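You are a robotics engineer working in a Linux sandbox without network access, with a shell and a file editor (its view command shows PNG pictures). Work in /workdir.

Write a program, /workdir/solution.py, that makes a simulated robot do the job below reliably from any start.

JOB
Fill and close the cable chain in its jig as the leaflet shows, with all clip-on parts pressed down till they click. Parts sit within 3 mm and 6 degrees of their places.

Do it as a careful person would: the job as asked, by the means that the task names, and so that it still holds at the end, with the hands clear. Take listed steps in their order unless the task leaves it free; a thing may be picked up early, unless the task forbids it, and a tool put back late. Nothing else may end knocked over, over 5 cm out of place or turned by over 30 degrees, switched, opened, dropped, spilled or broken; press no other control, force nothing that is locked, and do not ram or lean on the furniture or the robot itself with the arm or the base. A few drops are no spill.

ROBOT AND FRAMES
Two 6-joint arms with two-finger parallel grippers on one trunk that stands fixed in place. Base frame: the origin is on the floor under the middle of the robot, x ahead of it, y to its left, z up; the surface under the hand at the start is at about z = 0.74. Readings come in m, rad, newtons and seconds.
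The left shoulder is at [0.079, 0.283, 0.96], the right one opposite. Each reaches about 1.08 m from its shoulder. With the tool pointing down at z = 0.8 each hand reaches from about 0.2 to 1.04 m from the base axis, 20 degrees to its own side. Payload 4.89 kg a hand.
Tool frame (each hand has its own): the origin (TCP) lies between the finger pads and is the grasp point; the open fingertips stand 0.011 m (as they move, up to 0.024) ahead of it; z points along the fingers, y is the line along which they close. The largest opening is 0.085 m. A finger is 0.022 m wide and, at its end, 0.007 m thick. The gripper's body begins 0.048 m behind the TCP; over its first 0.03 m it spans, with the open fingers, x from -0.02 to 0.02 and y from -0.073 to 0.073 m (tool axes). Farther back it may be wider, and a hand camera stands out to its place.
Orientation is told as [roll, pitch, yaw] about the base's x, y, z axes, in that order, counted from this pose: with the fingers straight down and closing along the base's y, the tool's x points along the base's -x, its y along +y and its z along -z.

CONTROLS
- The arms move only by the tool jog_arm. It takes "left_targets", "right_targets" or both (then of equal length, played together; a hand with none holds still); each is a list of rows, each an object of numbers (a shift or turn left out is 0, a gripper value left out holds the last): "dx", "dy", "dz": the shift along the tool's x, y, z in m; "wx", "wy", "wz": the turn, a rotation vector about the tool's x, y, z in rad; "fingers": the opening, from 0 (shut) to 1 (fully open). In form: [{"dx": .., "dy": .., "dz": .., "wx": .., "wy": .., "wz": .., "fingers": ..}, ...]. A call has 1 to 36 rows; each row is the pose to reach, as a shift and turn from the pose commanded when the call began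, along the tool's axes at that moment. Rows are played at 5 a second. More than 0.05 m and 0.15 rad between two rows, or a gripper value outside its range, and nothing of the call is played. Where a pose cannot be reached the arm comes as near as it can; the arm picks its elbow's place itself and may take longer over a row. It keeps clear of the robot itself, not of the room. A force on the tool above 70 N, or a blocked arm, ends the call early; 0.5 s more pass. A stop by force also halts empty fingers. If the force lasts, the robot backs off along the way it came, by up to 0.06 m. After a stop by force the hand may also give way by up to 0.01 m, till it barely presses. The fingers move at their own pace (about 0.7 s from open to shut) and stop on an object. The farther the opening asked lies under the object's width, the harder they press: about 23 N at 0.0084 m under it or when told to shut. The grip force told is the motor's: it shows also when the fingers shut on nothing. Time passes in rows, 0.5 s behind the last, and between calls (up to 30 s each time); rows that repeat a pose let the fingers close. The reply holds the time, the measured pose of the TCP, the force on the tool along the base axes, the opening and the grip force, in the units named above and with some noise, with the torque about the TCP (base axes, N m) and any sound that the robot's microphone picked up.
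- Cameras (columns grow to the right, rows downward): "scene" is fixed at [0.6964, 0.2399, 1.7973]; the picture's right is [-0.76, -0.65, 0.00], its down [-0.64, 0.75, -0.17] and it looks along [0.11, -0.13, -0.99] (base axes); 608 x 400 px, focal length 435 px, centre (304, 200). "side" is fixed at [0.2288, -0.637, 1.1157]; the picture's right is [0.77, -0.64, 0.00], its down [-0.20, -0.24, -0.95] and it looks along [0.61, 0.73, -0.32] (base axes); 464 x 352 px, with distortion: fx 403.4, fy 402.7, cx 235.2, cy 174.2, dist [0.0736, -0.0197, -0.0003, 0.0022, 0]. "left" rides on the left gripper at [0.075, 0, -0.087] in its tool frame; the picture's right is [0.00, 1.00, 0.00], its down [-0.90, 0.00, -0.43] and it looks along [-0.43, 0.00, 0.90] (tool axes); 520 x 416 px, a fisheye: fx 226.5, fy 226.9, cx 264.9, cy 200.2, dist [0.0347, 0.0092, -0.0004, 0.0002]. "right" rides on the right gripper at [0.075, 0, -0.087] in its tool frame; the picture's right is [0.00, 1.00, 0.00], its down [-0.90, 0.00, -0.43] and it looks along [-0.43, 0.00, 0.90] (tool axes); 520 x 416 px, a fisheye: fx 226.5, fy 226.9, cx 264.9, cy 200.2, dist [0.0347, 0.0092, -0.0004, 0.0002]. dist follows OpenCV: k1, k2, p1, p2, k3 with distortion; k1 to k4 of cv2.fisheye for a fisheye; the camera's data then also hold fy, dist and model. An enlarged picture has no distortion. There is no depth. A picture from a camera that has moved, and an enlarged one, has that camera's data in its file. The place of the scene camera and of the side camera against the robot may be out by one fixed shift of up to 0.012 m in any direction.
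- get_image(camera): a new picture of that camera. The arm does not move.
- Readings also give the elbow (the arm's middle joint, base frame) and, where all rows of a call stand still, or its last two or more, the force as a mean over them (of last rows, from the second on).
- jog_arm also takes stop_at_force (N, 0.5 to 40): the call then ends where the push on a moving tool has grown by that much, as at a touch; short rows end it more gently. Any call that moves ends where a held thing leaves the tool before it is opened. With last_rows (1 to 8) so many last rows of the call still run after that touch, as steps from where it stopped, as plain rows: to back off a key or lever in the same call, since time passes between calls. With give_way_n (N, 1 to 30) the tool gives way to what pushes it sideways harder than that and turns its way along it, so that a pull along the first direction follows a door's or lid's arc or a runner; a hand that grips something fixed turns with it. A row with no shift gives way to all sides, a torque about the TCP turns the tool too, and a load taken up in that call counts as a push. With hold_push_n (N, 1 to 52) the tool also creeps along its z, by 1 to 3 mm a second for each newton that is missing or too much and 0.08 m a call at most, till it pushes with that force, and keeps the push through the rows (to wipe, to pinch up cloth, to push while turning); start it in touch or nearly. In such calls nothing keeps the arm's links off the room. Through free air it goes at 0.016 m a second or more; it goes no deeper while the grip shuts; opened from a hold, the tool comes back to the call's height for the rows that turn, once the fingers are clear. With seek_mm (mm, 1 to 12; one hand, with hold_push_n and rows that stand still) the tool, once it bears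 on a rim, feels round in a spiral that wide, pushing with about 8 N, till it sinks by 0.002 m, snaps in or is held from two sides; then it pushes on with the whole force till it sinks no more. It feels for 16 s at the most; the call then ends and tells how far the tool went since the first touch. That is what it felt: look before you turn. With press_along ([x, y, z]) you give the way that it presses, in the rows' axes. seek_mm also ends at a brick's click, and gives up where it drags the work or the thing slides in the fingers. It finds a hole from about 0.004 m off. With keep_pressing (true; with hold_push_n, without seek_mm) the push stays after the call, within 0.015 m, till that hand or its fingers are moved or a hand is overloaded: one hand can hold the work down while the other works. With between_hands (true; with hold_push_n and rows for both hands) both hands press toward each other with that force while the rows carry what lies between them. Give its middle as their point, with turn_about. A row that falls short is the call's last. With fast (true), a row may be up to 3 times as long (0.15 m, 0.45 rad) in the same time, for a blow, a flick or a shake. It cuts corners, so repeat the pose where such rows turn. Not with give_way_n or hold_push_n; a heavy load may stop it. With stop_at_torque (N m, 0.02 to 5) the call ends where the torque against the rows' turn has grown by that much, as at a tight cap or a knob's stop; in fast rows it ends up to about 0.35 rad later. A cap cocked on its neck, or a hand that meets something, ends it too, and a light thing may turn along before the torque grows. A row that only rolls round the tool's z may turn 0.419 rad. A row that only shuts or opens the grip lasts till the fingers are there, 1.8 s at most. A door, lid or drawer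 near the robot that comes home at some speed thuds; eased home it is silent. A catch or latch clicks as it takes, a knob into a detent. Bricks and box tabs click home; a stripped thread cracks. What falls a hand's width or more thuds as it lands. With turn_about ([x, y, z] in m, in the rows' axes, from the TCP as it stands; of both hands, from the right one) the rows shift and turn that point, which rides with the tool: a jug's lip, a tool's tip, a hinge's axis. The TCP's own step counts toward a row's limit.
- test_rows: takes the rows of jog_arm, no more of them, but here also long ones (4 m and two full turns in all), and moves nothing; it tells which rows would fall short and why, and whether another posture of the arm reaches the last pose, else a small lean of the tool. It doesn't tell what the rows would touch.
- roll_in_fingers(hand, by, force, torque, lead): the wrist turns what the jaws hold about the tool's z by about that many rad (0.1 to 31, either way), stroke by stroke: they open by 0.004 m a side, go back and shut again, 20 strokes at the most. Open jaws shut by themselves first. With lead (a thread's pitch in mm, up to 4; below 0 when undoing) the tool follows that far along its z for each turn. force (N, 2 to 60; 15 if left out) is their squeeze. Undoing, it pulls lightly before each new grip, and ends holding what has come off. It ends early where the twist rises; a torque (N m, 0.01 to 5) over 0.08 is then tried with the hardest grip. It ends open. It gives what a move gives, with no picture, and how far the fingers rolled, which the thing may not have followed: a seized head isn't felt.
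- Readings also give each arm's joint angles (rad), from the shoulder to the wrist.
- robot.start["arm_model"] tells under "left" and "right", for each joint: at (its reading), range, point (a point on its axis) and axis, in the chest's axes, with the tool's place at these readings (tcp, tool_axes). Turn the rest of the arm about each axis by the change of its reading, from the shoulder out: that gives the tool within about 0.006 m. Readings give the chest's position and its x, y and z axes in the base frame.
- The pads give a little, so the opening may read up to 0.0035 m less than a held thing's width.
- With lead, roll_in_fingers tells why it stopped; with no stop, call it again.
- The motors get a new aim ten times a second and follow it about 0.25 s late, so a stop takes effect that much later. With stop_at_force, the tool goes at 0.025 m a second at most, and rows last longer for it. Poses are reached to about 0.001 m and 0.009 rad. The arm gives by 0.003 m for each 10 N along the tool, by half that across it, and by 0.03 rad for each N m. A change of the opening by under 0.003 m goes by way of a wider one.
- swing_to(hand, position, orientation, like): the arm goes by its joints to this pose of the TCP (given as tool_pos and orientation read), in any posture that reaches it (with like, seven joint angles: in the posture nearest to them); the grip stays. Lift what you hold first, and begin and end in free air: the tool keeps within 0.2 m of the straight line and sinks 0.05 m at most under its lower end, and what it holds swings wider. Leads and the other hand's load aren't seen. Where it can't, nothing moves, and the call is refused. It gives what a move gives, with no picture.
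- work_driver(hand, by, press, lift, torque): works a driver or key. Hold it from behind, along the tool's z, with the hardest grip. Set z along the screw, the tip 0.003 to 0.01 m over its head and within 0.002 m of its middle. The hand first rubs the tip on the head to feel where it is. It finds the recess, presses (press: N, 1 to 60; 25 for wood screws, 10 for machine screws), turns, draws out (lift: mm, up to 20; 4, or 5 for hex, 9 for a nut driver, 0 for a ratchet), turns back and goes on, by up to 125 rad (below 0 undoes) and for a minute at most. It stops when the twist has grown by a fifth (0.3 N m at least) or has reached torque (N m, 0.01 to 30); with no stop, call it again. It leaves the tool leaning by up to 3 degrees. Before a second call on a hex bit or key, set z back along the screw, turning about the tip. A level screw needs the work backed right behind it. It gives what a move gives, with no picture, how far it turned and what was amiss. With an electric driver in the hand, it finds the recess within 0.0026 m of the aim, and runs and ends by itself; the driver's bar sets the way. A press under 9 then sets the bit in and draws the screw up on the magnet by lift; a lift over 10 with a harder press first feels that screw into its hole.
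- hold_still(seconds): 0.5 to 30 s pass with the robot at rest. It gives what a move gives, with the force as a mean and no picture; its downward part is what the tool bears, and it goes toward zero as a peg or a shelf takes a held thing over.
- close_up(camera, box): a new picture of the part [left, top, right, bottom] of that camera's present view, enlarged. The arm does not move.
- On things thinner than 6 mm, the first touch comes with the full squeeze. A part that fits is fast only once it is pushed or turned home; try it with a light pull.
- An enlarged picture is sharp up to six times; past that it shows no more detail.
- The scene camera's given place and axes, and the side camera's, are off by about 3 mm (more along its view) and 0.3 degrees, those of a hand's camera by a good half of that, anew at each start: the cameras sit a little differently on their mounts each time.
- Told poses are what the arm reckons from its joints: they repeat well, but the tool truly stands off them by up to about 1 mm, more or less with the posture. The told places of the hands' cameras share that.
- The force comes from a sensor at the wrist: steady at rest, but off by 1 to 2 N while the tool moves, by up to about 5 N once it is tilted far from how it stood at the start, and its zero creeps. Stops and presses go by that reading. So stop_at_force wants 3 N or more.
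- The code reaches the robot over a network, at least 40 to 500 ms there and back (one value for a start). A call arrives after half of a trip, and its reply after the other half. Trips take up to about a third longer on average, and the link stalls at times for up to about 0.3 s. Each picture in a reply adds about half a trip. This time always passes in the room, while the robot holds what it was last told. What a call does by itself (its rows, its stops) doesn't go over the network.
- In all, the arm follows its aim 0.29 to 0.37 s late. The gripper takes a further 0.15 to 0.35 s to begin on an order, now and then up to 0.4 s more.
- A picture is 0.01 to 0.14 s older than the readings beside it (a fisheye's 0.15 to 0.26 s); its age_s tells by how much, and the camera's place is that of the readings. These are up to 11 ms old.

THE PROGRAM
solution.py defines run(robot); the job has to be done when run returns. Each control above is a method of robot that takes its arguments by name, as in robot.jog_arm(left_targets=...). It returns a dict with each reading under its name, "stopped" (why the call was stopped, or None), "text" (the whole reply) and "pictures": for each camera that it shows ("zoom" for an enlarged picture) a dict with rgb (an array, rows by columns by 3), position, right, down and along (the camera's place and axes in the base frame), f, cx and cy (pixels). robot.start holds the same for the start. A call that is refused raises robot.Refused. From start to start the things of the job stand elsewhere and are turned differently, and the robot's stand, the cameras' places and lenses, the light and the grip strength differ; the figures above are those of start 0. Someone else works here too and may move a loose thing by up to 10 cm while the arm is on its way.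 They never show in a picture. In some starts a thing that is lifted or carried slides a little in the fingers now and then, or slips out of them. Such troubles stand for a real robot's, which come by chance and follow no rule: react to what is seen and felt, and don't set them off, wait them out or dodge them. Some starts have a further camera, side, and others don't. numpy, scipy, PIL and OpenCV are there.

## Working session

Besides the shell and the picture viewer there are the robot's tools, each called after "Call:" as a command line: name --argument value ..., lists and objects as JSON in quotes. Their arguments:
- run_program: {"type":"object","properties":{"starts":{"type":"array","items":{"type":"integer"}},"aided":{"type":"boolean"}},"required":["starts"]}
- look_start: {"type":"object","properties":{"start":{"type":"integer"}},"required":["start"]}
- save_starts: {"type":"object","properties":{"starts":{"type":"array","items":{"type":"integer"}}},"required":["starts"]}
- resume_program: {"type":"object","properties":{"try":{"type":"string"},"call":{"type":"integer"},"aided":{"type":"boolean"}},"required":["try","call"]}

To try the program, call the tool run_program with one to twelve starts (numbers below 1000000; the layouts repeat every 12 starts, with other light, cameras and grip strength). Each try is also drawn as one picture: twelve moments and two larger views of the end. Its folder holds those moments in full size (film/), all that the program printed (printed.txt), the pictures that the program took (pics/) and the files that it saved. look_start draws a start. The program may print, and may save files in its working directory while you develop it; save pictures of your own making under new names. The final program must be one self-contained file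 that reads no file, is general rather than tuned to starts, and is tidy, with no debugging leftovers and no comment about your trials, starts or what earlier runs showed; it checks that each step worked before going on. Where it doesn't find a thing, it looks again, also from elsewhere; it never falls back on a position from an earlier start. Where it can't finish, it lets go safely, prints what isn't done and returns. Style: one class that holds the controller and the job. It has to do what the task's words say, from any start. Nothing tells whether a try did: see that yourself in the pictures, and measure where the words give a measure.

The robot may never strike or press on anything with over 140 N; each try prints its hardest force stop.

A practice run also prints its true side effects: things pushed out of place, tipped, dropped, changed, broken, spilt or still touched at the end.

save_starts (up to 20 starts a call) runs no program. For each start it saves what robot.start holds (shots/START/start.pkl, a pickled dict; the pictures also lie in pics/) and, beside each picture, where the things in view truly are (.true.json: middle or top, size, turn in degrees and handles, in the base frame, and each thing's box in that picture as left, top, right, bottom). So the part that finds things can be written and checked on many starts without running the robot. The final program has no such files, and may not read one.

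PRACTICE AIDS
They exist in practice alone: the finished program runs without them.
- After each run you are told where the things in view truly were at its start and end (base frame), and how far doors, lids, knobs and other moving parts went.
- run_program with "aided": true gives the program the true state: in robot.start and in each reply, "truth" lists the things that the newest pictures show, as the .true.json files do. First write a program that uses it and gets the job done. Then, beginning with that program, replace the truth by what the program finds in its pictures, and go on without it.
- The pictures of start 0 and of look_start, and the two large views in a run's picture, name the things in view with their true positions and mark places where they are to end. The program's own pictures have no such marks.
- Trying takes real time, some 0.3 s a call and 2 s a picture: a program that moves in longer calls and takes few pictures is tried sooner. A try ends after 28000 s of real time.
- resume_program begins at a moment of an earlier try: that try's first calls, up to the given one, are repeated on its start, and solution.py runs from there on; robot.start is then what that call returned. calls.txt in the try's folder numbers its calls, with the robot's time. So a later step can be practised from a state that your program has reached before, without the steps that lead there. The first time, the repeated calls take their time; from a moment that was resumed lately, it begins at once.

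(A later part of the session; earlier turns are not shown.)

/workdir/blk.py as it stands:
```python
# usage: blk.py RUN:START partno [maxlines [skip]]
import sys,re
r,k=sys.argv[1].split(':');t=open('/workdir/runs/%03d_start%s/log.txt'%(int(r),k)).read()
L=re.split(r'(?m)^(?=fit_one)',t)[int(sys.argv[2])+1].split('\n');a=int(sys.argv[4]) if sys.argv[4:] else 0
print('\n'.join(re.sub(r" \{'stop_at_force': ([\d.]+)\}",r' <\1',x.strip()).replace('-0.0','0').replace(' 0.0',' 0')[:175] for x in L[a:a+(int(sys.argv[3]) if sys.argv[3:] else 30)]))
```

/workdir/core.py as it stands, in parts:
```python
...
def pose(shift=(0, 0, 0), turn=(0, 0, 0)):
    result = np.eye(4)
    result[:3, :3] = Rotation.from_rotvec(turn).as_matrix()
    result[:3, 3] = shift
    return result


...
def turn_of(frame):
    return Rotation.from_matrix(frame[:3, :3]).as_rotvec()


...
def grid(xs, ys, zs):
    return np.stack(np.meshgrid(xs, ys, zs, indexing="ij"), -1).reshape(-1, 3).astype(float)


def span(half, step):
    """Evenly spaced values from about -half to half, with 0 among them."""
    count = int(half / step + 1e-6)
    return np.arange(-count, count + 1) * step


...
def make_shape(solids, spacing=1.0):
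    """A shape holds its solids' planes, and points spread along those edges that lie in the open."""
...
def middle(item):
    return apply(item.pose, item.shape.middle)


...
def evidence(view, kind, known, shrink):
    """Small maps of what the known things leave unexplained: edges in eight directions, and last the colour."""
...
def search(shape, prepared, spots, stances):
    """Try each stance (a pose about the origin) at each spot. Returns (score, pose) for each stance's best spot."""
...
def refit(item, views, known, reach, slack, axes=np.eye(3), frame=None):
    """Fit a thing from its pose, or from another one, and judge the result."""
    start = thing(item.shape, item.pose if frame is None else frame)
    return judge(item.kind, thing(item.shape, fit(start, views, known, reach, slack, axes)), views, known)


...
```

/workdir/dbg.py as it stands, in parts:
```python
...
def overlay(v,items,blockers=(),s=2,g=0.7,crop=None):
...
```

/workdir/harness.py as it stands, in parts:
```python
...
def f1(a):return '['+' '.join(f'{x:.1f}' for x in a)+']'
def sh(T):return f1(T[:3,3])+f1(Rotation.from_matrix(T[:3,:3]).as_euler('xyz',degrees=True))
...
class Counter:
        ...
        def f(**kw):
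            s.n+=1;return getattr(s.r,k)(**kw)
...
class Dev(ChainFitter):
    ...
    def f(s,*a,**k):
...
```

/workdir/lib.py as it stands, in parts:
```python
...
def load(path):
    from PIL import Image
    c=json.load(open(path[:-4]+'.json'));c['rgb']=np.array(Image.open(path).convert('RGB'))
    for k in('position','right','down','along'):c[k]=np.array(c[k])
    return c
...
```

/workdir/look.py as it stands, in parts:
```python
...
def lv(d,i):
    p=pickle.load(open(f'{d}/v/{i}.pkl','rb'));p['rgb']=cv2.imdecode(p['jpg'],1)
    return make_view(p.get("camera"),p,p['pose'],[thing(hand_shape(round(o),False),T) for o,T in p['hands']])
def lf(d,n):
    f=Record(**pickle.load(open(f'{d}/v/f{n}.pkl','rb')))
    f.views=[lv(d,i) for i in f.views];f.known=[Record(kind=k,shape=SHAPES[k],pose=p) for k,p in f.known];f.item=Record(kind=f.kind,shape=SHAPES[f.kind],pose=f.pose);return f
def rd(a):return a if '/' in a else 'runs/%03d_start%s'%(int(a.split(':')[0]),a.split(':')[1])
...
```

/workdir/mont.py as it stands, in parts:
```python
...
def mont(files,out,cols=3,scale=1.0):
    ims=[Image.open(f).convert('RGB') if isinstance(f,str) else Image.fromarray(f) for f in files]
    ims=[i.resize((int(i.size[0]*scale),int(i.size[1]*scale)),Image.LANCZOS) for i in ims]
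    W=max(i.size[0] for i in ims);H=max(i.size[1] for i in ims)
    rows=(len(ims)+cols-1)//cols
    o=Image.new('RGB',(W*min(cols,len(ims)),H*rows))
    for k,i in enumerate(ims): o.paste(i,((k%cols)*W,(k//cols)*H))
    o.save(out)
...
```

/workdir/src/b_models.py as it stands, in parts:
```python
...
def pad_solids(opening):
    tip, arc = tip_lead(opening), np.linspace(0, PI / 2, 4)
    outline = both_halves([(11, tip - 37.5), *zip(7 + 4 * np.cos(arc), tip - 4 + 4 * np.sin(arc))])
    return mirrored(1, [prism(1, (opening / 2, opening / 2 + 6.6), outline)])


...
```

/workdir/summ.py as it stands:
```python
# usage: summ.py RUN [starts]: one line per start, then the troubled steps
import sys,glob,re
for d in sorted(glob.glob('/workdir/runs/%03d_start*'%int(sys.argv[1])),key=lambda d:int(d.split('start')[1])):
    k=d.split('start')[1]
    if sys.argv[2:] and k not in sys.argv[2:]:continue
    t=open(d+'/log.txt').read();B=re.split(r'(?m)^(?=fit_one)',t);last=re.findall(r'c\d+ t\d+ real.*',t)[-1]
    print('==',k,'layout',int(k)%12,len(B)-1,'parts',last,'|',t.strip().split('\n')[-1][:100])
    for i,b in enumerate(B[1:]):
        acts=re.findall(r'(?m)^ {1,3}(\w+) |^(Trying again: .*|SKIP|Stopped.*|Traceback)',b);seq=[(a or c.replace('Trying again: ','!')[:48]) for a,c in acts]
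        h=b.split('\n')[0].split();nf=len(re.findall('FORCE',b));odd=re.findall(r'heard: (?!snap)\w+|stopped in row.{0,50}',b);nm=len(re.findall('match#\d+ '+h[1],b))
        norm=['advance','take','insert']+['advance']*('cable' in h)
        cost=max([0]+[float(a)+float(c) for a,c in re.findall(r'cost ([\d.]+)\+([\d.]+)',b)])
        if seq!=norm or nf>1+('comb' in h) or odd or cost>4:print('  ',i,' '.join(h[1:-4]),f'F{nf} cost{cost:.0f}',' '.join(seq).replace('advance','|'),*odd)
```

View /workdir/pics/a.png

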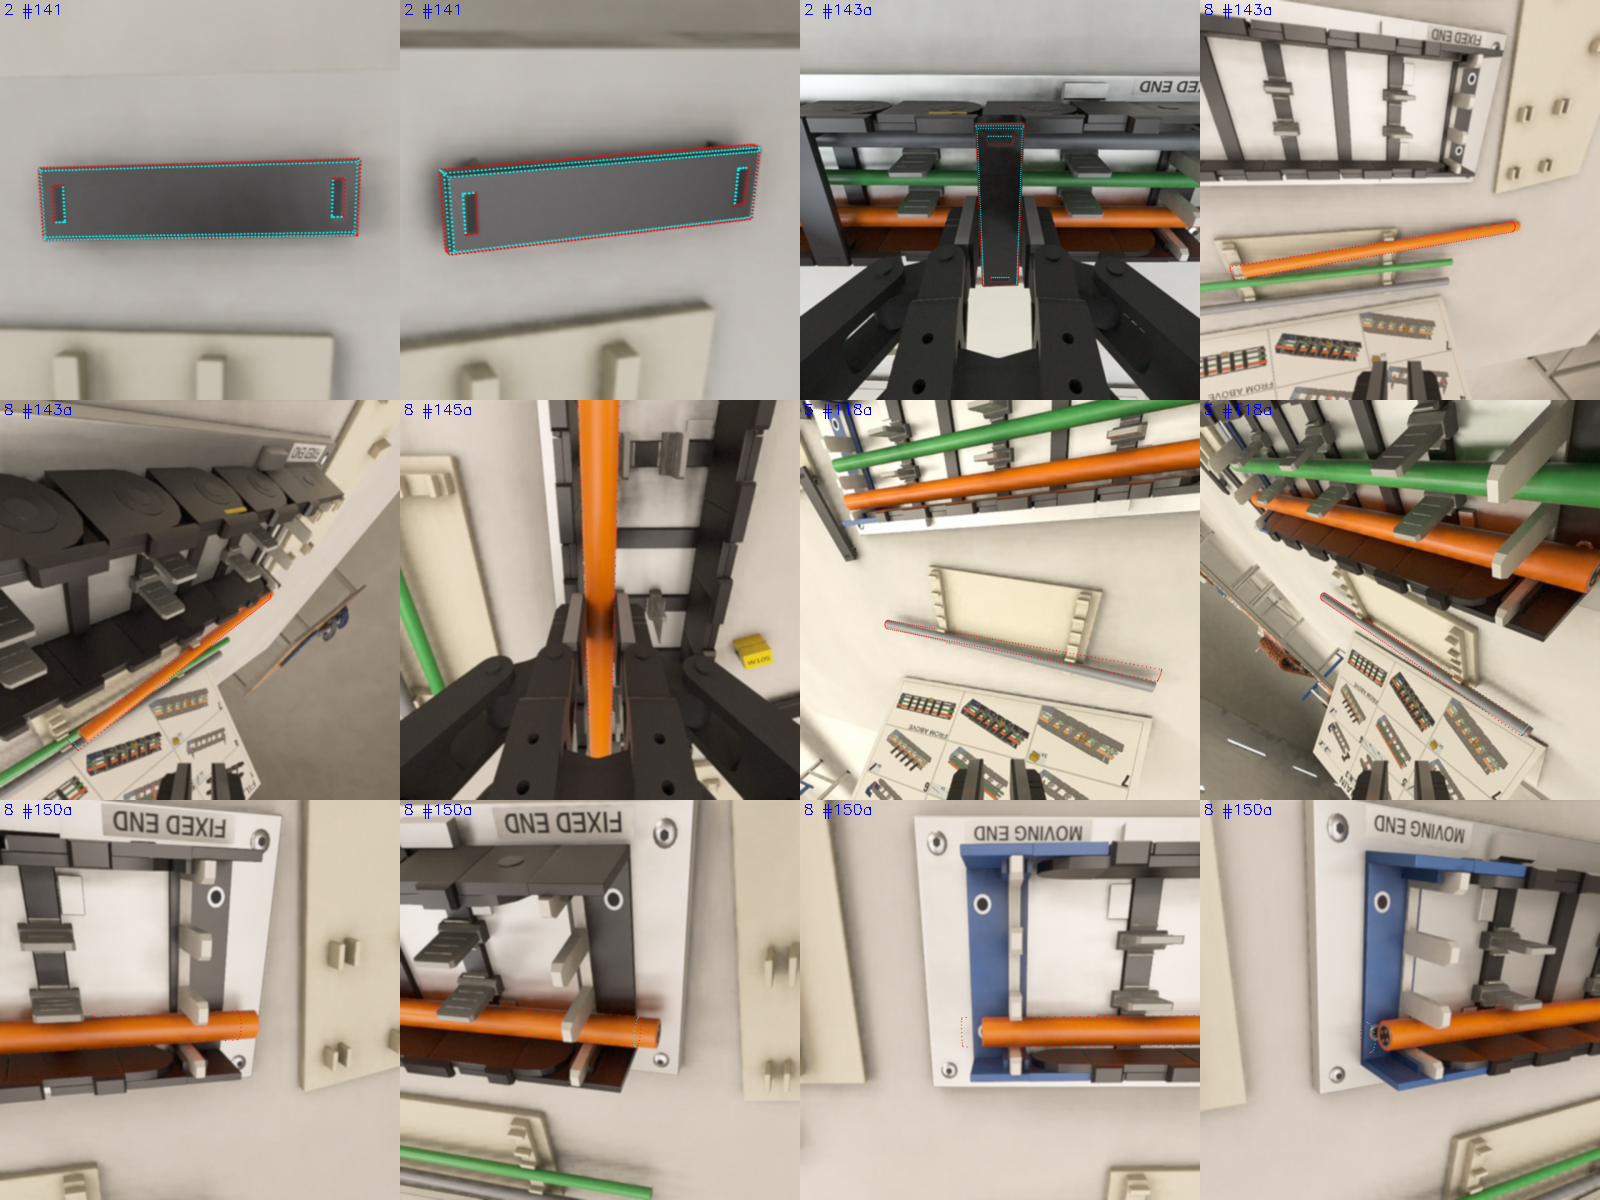

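```bash
cd /workdir && python blk.py 13:3 2 20 | grep -v 'tray q'; echo; python blk.py 13:3 9 16 | grep -v 'tray q'; echo; python blk.py 13:9 1 30| grep -v 'tray q'; python blk.py 13:9 5 40 | grep -v 'tray q'
```

```text
fit_one separator  c72 t145 real219 cpu24 MB204
advance separator  c72
match#37 separator q0.73 m59 [703.9 250.9 748.6][2.4 -2.9 99.9] 1s ERR [-1.2 0.2 -2.0] yaw -80.0 tilt 0
take separator right cost 0.4+0.1 w3.2/15.2 tilt 18 tip[4.6 0 27.0] c76
refit#38 separator q0.83 m45 [705.5 251.0 748.6][2.4 -2.9 99.8] moved [1.6 0.1 0][0 0 0] ERR [0.4 0.3 -2.0] yaw -80.0 tilt 0
shut w3.2 F[-0.3 -0.3 1.3]
insert separator right cost 0.2+0.1 w3.2/8.2 tilt 15 tip[4.6 0 27.0]  c84
c85 right [788.9 59.2 871.5][0.3 2.4 11.6] F[0.3 0.4 0] w0.0  heard: thud stopped in row 21 (right hand): the held thing left the tool; the commanded pose is now the measured 
Trying again: the separator slipped out of the fingers.
advance separator  c85
match#39 separator q0.55 m9 [808.8 37.9 775.6][178.0 -20.6 93.6] 1s ERR?
match#40 separator q0.80 m112 [792.1 120.4 743.8][93.2 3.8 90.4] 4s ERR [-0.4 1.4 -0.2] yaw -90.0 tilt 95
Trying again: no hand can get a hold of the separator.
advance separator  c93
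match#42 marker q0.55 m20 [836.9 156.2 741.5][3.3 7.4 69.4] 0s
match#43 separator q0.57 m90 [791.5 119.4 745.7][94.1 0.7 89.9] 1s ERR [-1.0 0.4 1.4] yaw -90.0 tilt 95
Trying again: no hand can get a hold of the separator.
advance separator  c98

fit_one comb  c309 t685 real942 cpu68 MB362
advance comb  c309
match#158 comb q0.78 m252 [913.7 209.6 748.4][-0.2 0.2 100.0] 2s ERR [-0.3 0.6 0.4] yaw -80.0 tilt 0
take comb right cost 2.8+0.1 w5.0/17.0 tilt 45 tip[0.0 7.3 25.3] c313
refit#159 comb q0.87 m67 [912.6 211.1 748.4][-0.2 0.2 99.6] moved [-1.1 1.5 -0.1][0.0 0 -0.4] ERR [-1.5 2.1 0.4] yaw -80.0 tilt 0
shut w5.2 F[-2.7 0.4 -0.6]
insert comb right cost 2.2+0.1 w5.0/10.0 tilt 45 tip[0.0 7.3 25.3]  c321
c322 right [874.7 67.3 862.0][-1.2 -45.1 8.5] F[-1.9 2.0 -0.7] w0.0  stopped in row 10 (right hand): the held thing left the tool; the commanded pose is now the measured one
Trying again: the comb slipped out of the fingers.
advance comb  c322
refit#160 orange cable q0.99 m196 [996.4 -142.9 763.0][0.0 0 87.6] moved [0.4 -1.1 0][0 0 0] ERR [1.4 0.1 0] yaw -93.0 tilt 0
match#161 comb q0.41 m13 [893.2 61.9 786.3][178.9 1.9 88.2] 2s ERR [24.6 0.3 -1.7] yaw -90.0 tilt 0
match#162 comb q0.44 m59 [842.7 106.9 744.9][-1.2 0.7 91.4] 4s ERR?
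survey  c331 t740 real988 cpu77 MB362
match#163 comb q0.48 m27 [595.7 301.8 776.0][180.0 0 0.2] 0s ERR?

fit_one separator  c54 t96 real173 cpu21 MB192
advance separator  c54
match#28 separator q0.82 m83 [832.6 231.8 750.0][-0.6 0.4 67.9] 0s ERR [0.5 -1.0 -0.5] yaw -112.0 tilt 0
match#29 separator q0.72 m77 [856.8 291.5 750.0][-0.5 -0.2 68.2] 0s ERR [0.7 -0.5 -0.5] yaw -112.0 tilt 0
match#30 separator q0.71 m65 [819.6 306.4 749.6][-0.3 0.2 67.5] 1s ERR [0.5 -0.5 -0.9] yaw -112.0 tilt 0
take separator left cost 0.2+0.2 w3.2/15.2 tilt 15 tip[0.1 0 28.4] c58
refit#31 separator q0.91 m53 [819.8 306.9 749.6][0.3 -0.2 -112.4] moved [0.2 0.5 0][0 0 0.1] ERR [0.7 0 -0.9] yaw -112.0 tilt 0
shut w3.2 F[0.5 1.4 0]
insert separator left cost 0.4+0.2 w3.2/8.2 tilt 15 tip[0.1 0 28.4]  c65
Trying again: the separator slipped out of the fingers.
advance separator  c67
c68 left [883.8 5.4 812.2][-0.2 15.1 89.9] F[0.2 1.2 0.5] w0.0  stopped in row 1 (left hand): the held thing left the tool; the commanded pose is now the measured one
match#32 separator q0.85 m93 [883.0 -0.8 750.1][-0.6 0.5 87.9] 1s ERR [-0.2 -0.7 0.6] yaw -92.0 tilt 0
MISFIT separator [-0.3 -1.0 1.1] 2.2
refit#33 chain q0.82 m1917 [870.0 -100.6 749.2][0.2 0 -90.0] moved [-0.7 0.4 0.7][0 -0.2 0.1]
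refit#34 separator q0.85 m93 [883.0 -0.8 750.1][-0.7 0.6 87.8] moved [0 0 0][-0.1 0 -0.1] ERR [-0.2 -0.7 0.6] yaw -92.0 tilt 0
MISFIT separator [0.0 -0.2 0.5] 2.3
press_home separator c72
shut w0.0 F[-0.1 0.2 0.4]
c76 left [888.1 -7.3 808.1][-0.3 -8.4 -59.8] F[0.1 0.5 2.5] w0.0 <14 heard: snap FORCE
advance separator  c78
match#35 separator q0.87 m80 [883.2 -1.4 747.6][-0.2 0.4 87.8] 1s ERR [0.1 -1.3 -0.9] yaw -92.0 tilt 0
MISFIT separator [0.3 -0.6 -1.3] 2.2
refit#36 chain q0.80 m1700 [870.1 -100.9 748.3][0.5 0 -90.0] moved [-0.7 0.1 -0.2][0.0 -0.5 0]
refit#37 separator q0.87 m80 [883.2 -1.4 747.6][-0.2 0.3 87.8] moved [0.0 0 -0.1][0.0 0 0] ERR [0.1 -1.3 -0.9] yaw -92.0 tilt 0
MISFIT separator [0.3 0.1 -1.3] 2.3

fit_one separator  c162 t343 real549 cpu37 MB192
advance separator  c162
match#75 separator q0.62 m70 [832.8 233.3 751.3][-0.7 0.3 68.0] 1s ERR [0.6 0.5 0.7] yaw -112.0 tilt 0
take separator right cost 1.1+0.2 w3.2/15.2 tilt 30 tip[5.3 0 30.1] c167
refit#76 separator q0.91 m52 [833.2 231.8 751.3][-0.7 0.3 68.0] moved [0.4 -1.5 0][0.0 0 0] ERR [1.1 -1.0 0.8] yaw -112.0 tilt 0
shut w3.2 F[0.1 -0.6 -1.3]
Trying again: the separator slipped out of the fingers.
advance separator  c175
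c176 right [830.4 226.2 817.1][0.4 29.8 -111.6] F[0.1 -0.2 -1.5] w0.0  stopped in row 1 (right hand): the held thing left the tool; the commanded pose is now the measured one
match#78 separator q0.57 m38 [824.2 252.4 749.6][12.9 13.1 145.0] 1s ERR [-6.8 -9.2 15.2] yaw 151.0 tilt 95
take separator left cost 0.9+0.9 w20.0/32.0 tilt 34 tip[0.0 -7.1 24.8] c181
refit#79 separator q0.60 m16 [823.9 252.1 749.6][12.9 13.1 145.0] moved [-0.2 -0.3 0][0 0 0] ERR [-7.0 -9.5 15.2] yaw 151.0 tilt 95
shut w0.0 F[-0.5 -1.1 0.7]
Trying again: the fingers did not close on the separator as they should.
advance separator  c188
match#81 separator q0.65 m100 [822.5 251.6 751.6][96.9 1.8 151.2] 1s ERR [0.9 -0.2 -1.5] yaw 151.0 tilt 95
Trying again: no hand can get a hold of the separator.
advance separator  c192
match#83 separator q0.88 m139 [822.4 251.2 751.4][93.7 1.4 151.5] 1s ERR [0.7 -0.4 -0.7] yaw 151.0 tilt 95
Trying again: no hand can get a hold of the separator.
advance separator  c196
match#85 separator q0.73 m115 [823.0 251.6 753.7][88.2 2.4 151.9] 1s ERR [1.2 0 3.2] yaw 151.0 tilt 95
take separator left cost 3.0+1.3 w20.0/32.0 tilt 58 tip[0.0 4.6 14.3] c200
refit#86 separator q0.86 m78 [823.1 252.6 753.6][88.2 2.4 151.7] moved [0.2 1.0 -0.1][0.0 0 -0.2] ERR [1.4 1.0 3.2] yaw 151.0 tilt 95
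shut w20.0 F[0.6 3.3 2.5]
set_down separator left cost 1.1+1.3 w20.0/32.0 tilt 30 tip[0.0 4.6 14.3] c207
refit#87 separator q0.59 m10 [709.9 39.5 819.2][0.4 -0.1 66.8] moved [-0.4 0.1 0.6][0.2 0.3 -0.1] ERR [-2.0 0.4 1.7] yaw 69.0 tilt 7
refit#88 separator q0.52 m-8 [720.5 34.7 839.3][-27.9 -0.2 66.7] moved [2.1 -0.2 0][-0.1 -2.5 0] ERR [0.9 -1.1 19.7] yaw 69.0 tilt 7
refit#89 separator q0.51 m-9 [719.9 34.9 838.7][-25.5 -0.2 66.7] moved [2.2 -0.2 0.3][-0.1 -3.0 0] ERR [1.0 -1.1 19.5] yaw 69.0 tilt 7
refit#90 separator q0.50 m-12 [719.2 35.2 838.0][-22.8 0 66.7] moved [2.4 -0.2 0.6][0.0 -3.2 0] ERR [1.0 -1.1 19.1] yaw 69.0 tilt 7
c210 left [695.1 46.1 777.4][0.3 -30.5 -23.4] F[0.2 0.5 1.3] w20.0 <3.5 FORCE
SKIP separator
```

```bash
cd /workdir
cat > t.py <<'EOF'
from look import *
for a in('13:3','13:1'):
    d=rd(a);f=lf(d,2);ims=[]
    for i in sorted(int(os.path.basename(p)[:-4]) for p in glob.glob(d+'/v/[0-9]*.pkl')):
        if i>23:break
        v=lv(d,i)
        if v.camera=='scene':continue
        o=[]
        for reach,sl in((4,FREE),(8,(8,8,4,.01,.01,.02))):
            r=refit(f.item,[v],[],reach,sl);o+=[f'q{r.quality:.2f}',sh(r.pose)]
        print(a,i,v.camera,round(v.f),*o)
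EOF
python t.py; python blk.py 13:6 15 60 | grep -v 'rack q' | cut -c1-140 | grep -v '^refit' | head -20
```

```text
13:3 7 left 404 q0.00 [871.1 -100.2 748.0][-0.0 0.0 89.9] q0.00 [871.1 -100.2 748.0][-0.0 0.0 89.9]
13:3 9 left 300 q0.92 [870.0 -99.3 752.1][-0.9 -0.2 90.1] q0.92 [870.0 -99.3 752.1][-0.8 -0.2 90.1]
13:3 11 left 301 q0.92 [870.3 -100.5 751.7][-0.8 0.1 89.9] q0.92 [870.3 -100.5 751.7][-0.8 0.1 90.0]
13:3 13 right 404 q0.00 [871.1 -100.2 748.0][-0.0 0.0 89.9] q0.00 [871.1 -100.2 748.0][-0.0 0.0 89.9]
13:3 16 right 300 q0.93 [870.6 -99.0 752.0][-0.6 -0.2 89.8] q0.93 [870.6 -99.0 752.1][-0.5 -0.2 89.8]
13:3 18 right 301 q0.92 [869.5 -100.4 752.3][-0.6 0.3 89.8] q0.92 [869.5 -100.5 752.3][-0.5 0.3 89.8]
13:3 20 right 300 q0.93 [867.4 -100.6 750.9][-0.7 0.0 89.8] q0.93 [867.4 -100.6 750.9][-0.6 0.0 89.9]
13:1 7 left 404 q0.00 [868.8 -151.7 748.0][-0.0 0.0 90.1] q0.00 [868.8 -151.7 748.0][-0.0 0.0 90.1]
13:1 9 left 301 q0.92 [867.8 -150.7 749.7][-0.1 -0.2 90.0] q0.92 [867.9 -150.8 749.6][-0.5 -0.2 90.0]
13:1 11 left 300 q0.94 [869.3 -152.3 749.1][-0.7 0.1 90.0] q0.94 [869.3 -152.3 749.1][-0.6 0.1 90.0]
13:1 13 right 404 q0.00 [868.8 -151.7 748.0][-0.0 0.0 90.1] q0.00 [868.8 -151.7 748.0][-0.0 0.0 90.1]
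13:1 16 right 300 q0.93 [872.8 -149.1 748.9][-0.8 -0.1 90.0] q0.93 [872.8 -149.1 748.9][-0.7 -0.1 90.0]
13:1 18 right 301 q0.92 [870.3 -147.5 749.6][-0.7 0.2 90.0] q0.92 [870.3 -147.5 749.6][-0.6 0.2 90.0]
13:1 20 right 301 q0.93 [867.8 -150.0 747.0][-0.7 0.1 89.9] q0.93 [867.8 -150.0 747.0][-0.6 0.1 89.9]
fit_one crossbar  c651 t1554 real1507 cpu97 MB292
advance crossbar  c651
match#331 crossbar q0.80 m338 [950.4 -363.9 750.9][180.0 2.4 26.4] 1s ERR [0.1 -0.1 -1.2] yaw -154.0 tilt 180
take crossbar right cost 1.0+1.6 w19.8/31.8 tilt 2 tip[0.0 -20.0 9.6] c655
shut w19.9 F[0.2 -0.1 2.9]
set_down crossbar right cost 0+1.6 w19.8/31.8 tilt 0 tip[0.0 -20.0 9.6] c662
c665 right [689.5 -6.0 765.6][-0.1 0.6 -17.6] F[-1.1 -0.9 0.4] w19.9 <3.5 FORCE
advance crossbar  c667
match#334 crossbar q0.78 m332 [670.5 -0.1 751.2][-180.0 -1.4 -107.6] 1s ERR [-0.5 -0.2 -0.9] yaw -108.0 tilt 180
take crossbar left cost 0.3+1.2 w19.8/31.8 tilt 1 tip[0.0 0 9.6] c671
Trying again: the crossbar is no longer where it was.
advance crossbar  c676
match#336 crossbar q-0.40 m-405 [689.1 -9.1 796.9][-6.1 68.8 -113.3] 1s ERR?
match#337 crossbar q0.85 m395 [692.8 -79.1 751.7][179.6 3.3 74.3] 3s ERR [-0.3 -0.4 -0.4] yaw -106.0 tilt 180
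take crossbar left cost 0.4+1.2 w19.8/31.8 tilt 3 tip[0.0 0 9.6] c684
shut w19.9 F[-0.6 0.4 -0.7]
set_down crossbar left cost 0+1.2 w19.8/31.8 tilt 0 tip[0.0 0 9.6] c691
c694 left [670.1 -0.3 766.2][0.1 -0.2 -15.6] F[-0.7 0.5 0.5] w19.9 <3.5 FORCE
advance crossbar  c696
match#340 crossbar q0.83 m362 [669.1 -0.8 751.2][178.9 -1.5 75.1] 1s ERR [0.2 -0.6 -0.9] yaw -106.0 tilt 180
```

```bash
cd /workdir && cat > t.py <<'EOF'
from look import *
ims=[]
for k in(3,1,2,5,6,8,9):
    d=rd(f'13:{k}')
    for i in sorted(int(os.path.basename(p)[:-4]) for p in glob.glob(d+'/v/[0-9]*.pkl')):
        if i>23:break
        v=lv(d,i)
        if v.camera=='scene' or v.f<380:continue
        p=pickle.load(open(f'{d}/v/{i}.pkl','rb'));o,T=p['hands'][HANDS.index(v.camera)];v.hands=[]
        pads=Record(kind='chain',shape=make_shape(pad_solids(o)),pose=T)
        out=[]
        for reach in(4,7):
            r=refit(pads,[v],[],reach,(3,3,3,.003,.003,.003));out+=[f'q{r.quality:.2f}',f1((middle(r)-middle(pads))@v.pose[:3,:3])]
            if k==3 and reach==4:ims.append(overlay(v,[r],[],1.5))
        c=middle(pads);s=search(pads.shape,[(v,1.0,evidence(v,'chain',[],1.0))],T[:3,3]+grid(span(6,.3),span(6,.3),[0])@v.pose[:3,:3].T,[pose(z*v.pose[:3,2],turn_of(T)) for z in span(6,1)])
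        r=refit(pads,[v],[],1,(3,3,3,.003,.003,.003),frame=s[0][1]);out+=[f'q{r.quality:.2f}',f1((middle(r)-middle(pads))@v.pose[:3,:3])]
        print(k,i,v.camera,*out)
mont(ims,'pics/a.png',2,1)
EOF
python t.py
```

```text
3 7 left q0.67 [-1.6 0.1 -1.9] q0.89 [-1.6 0.8 -3.1] q0.89 [-1.6 0.8 -3.1]
3 13 right q0.60 [0.1 1.0 0.6] q0.74 [-0.9 1.8 2.1] q0.91 [1.4 0.3 -2.7]
1 7 left q0.83 [-0.1 -1.1 -1.3] q0.83 [-0.1 -1.1 -1.3] q0.83 [-0.1 -1.1 -1.3]
1 13 right q0.81 [2.5 -0.8 0.9] q0.65 [0.3 0.7 5.9] q0.81 [2.5 -0.8 0.9]
2 7 left q0.83 [-0.8 -1.4 -1.3] q0.65 [1.6 0.0 3.5] q0.83 [-0.8 -1.5 -1.3]
2 15 right q0.78 [-0.4 -0.9 4.0] q0.78 [-0.4 -0.9 4.0] q0.78 [-0.4 -0.9 4.0]
5 7 left q0.81 [-0.9 -1.6 2.3] q0.81 [-0.9 -1.6 2.3] q0.81 [-0.9 -1.6 2.3]
5 15 right q0.83 [0.3 -0.2 1.5] q0.83 [0.3 -0.2 1.5] q0.83 [0.3 -0.2 1.5]
6 7 left q0.83 [0.8 -0.4 -0.8] q0.83 [0.8 -0.4 -0.8] q0.83 [0.8 -0.4 -0.8]
6 13 right q0.81 [-0.2 -0.5 2.3] q0.81 [-0.2 -0.5 2.3] q0.81 [-0.2 -0.5 2.3]
8 7 left q0.81 [1.8 -2.3 1.0] q0.81 [1.8 -2.3 1.0] q0.81 [1.8 -2.3 1.0]
8 13 right q0.85 [-1.3 0.3 -0.8] q0.85 [-1.3 0.3 -0.8] q0.85 [-1.3 0.3 -0.8]
9 7 left q0.82 [-0.6 0.6 3.8] q0.82 [-0.6 0.6 3.8] q0.82 [-0.6 0.6 3.8]
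9 13 right q0.82 [0.1 -1.1 0.8] q0.82 [0.1 -1.1 0.8] q0.82 [0.1 -1.1 0.8]
```

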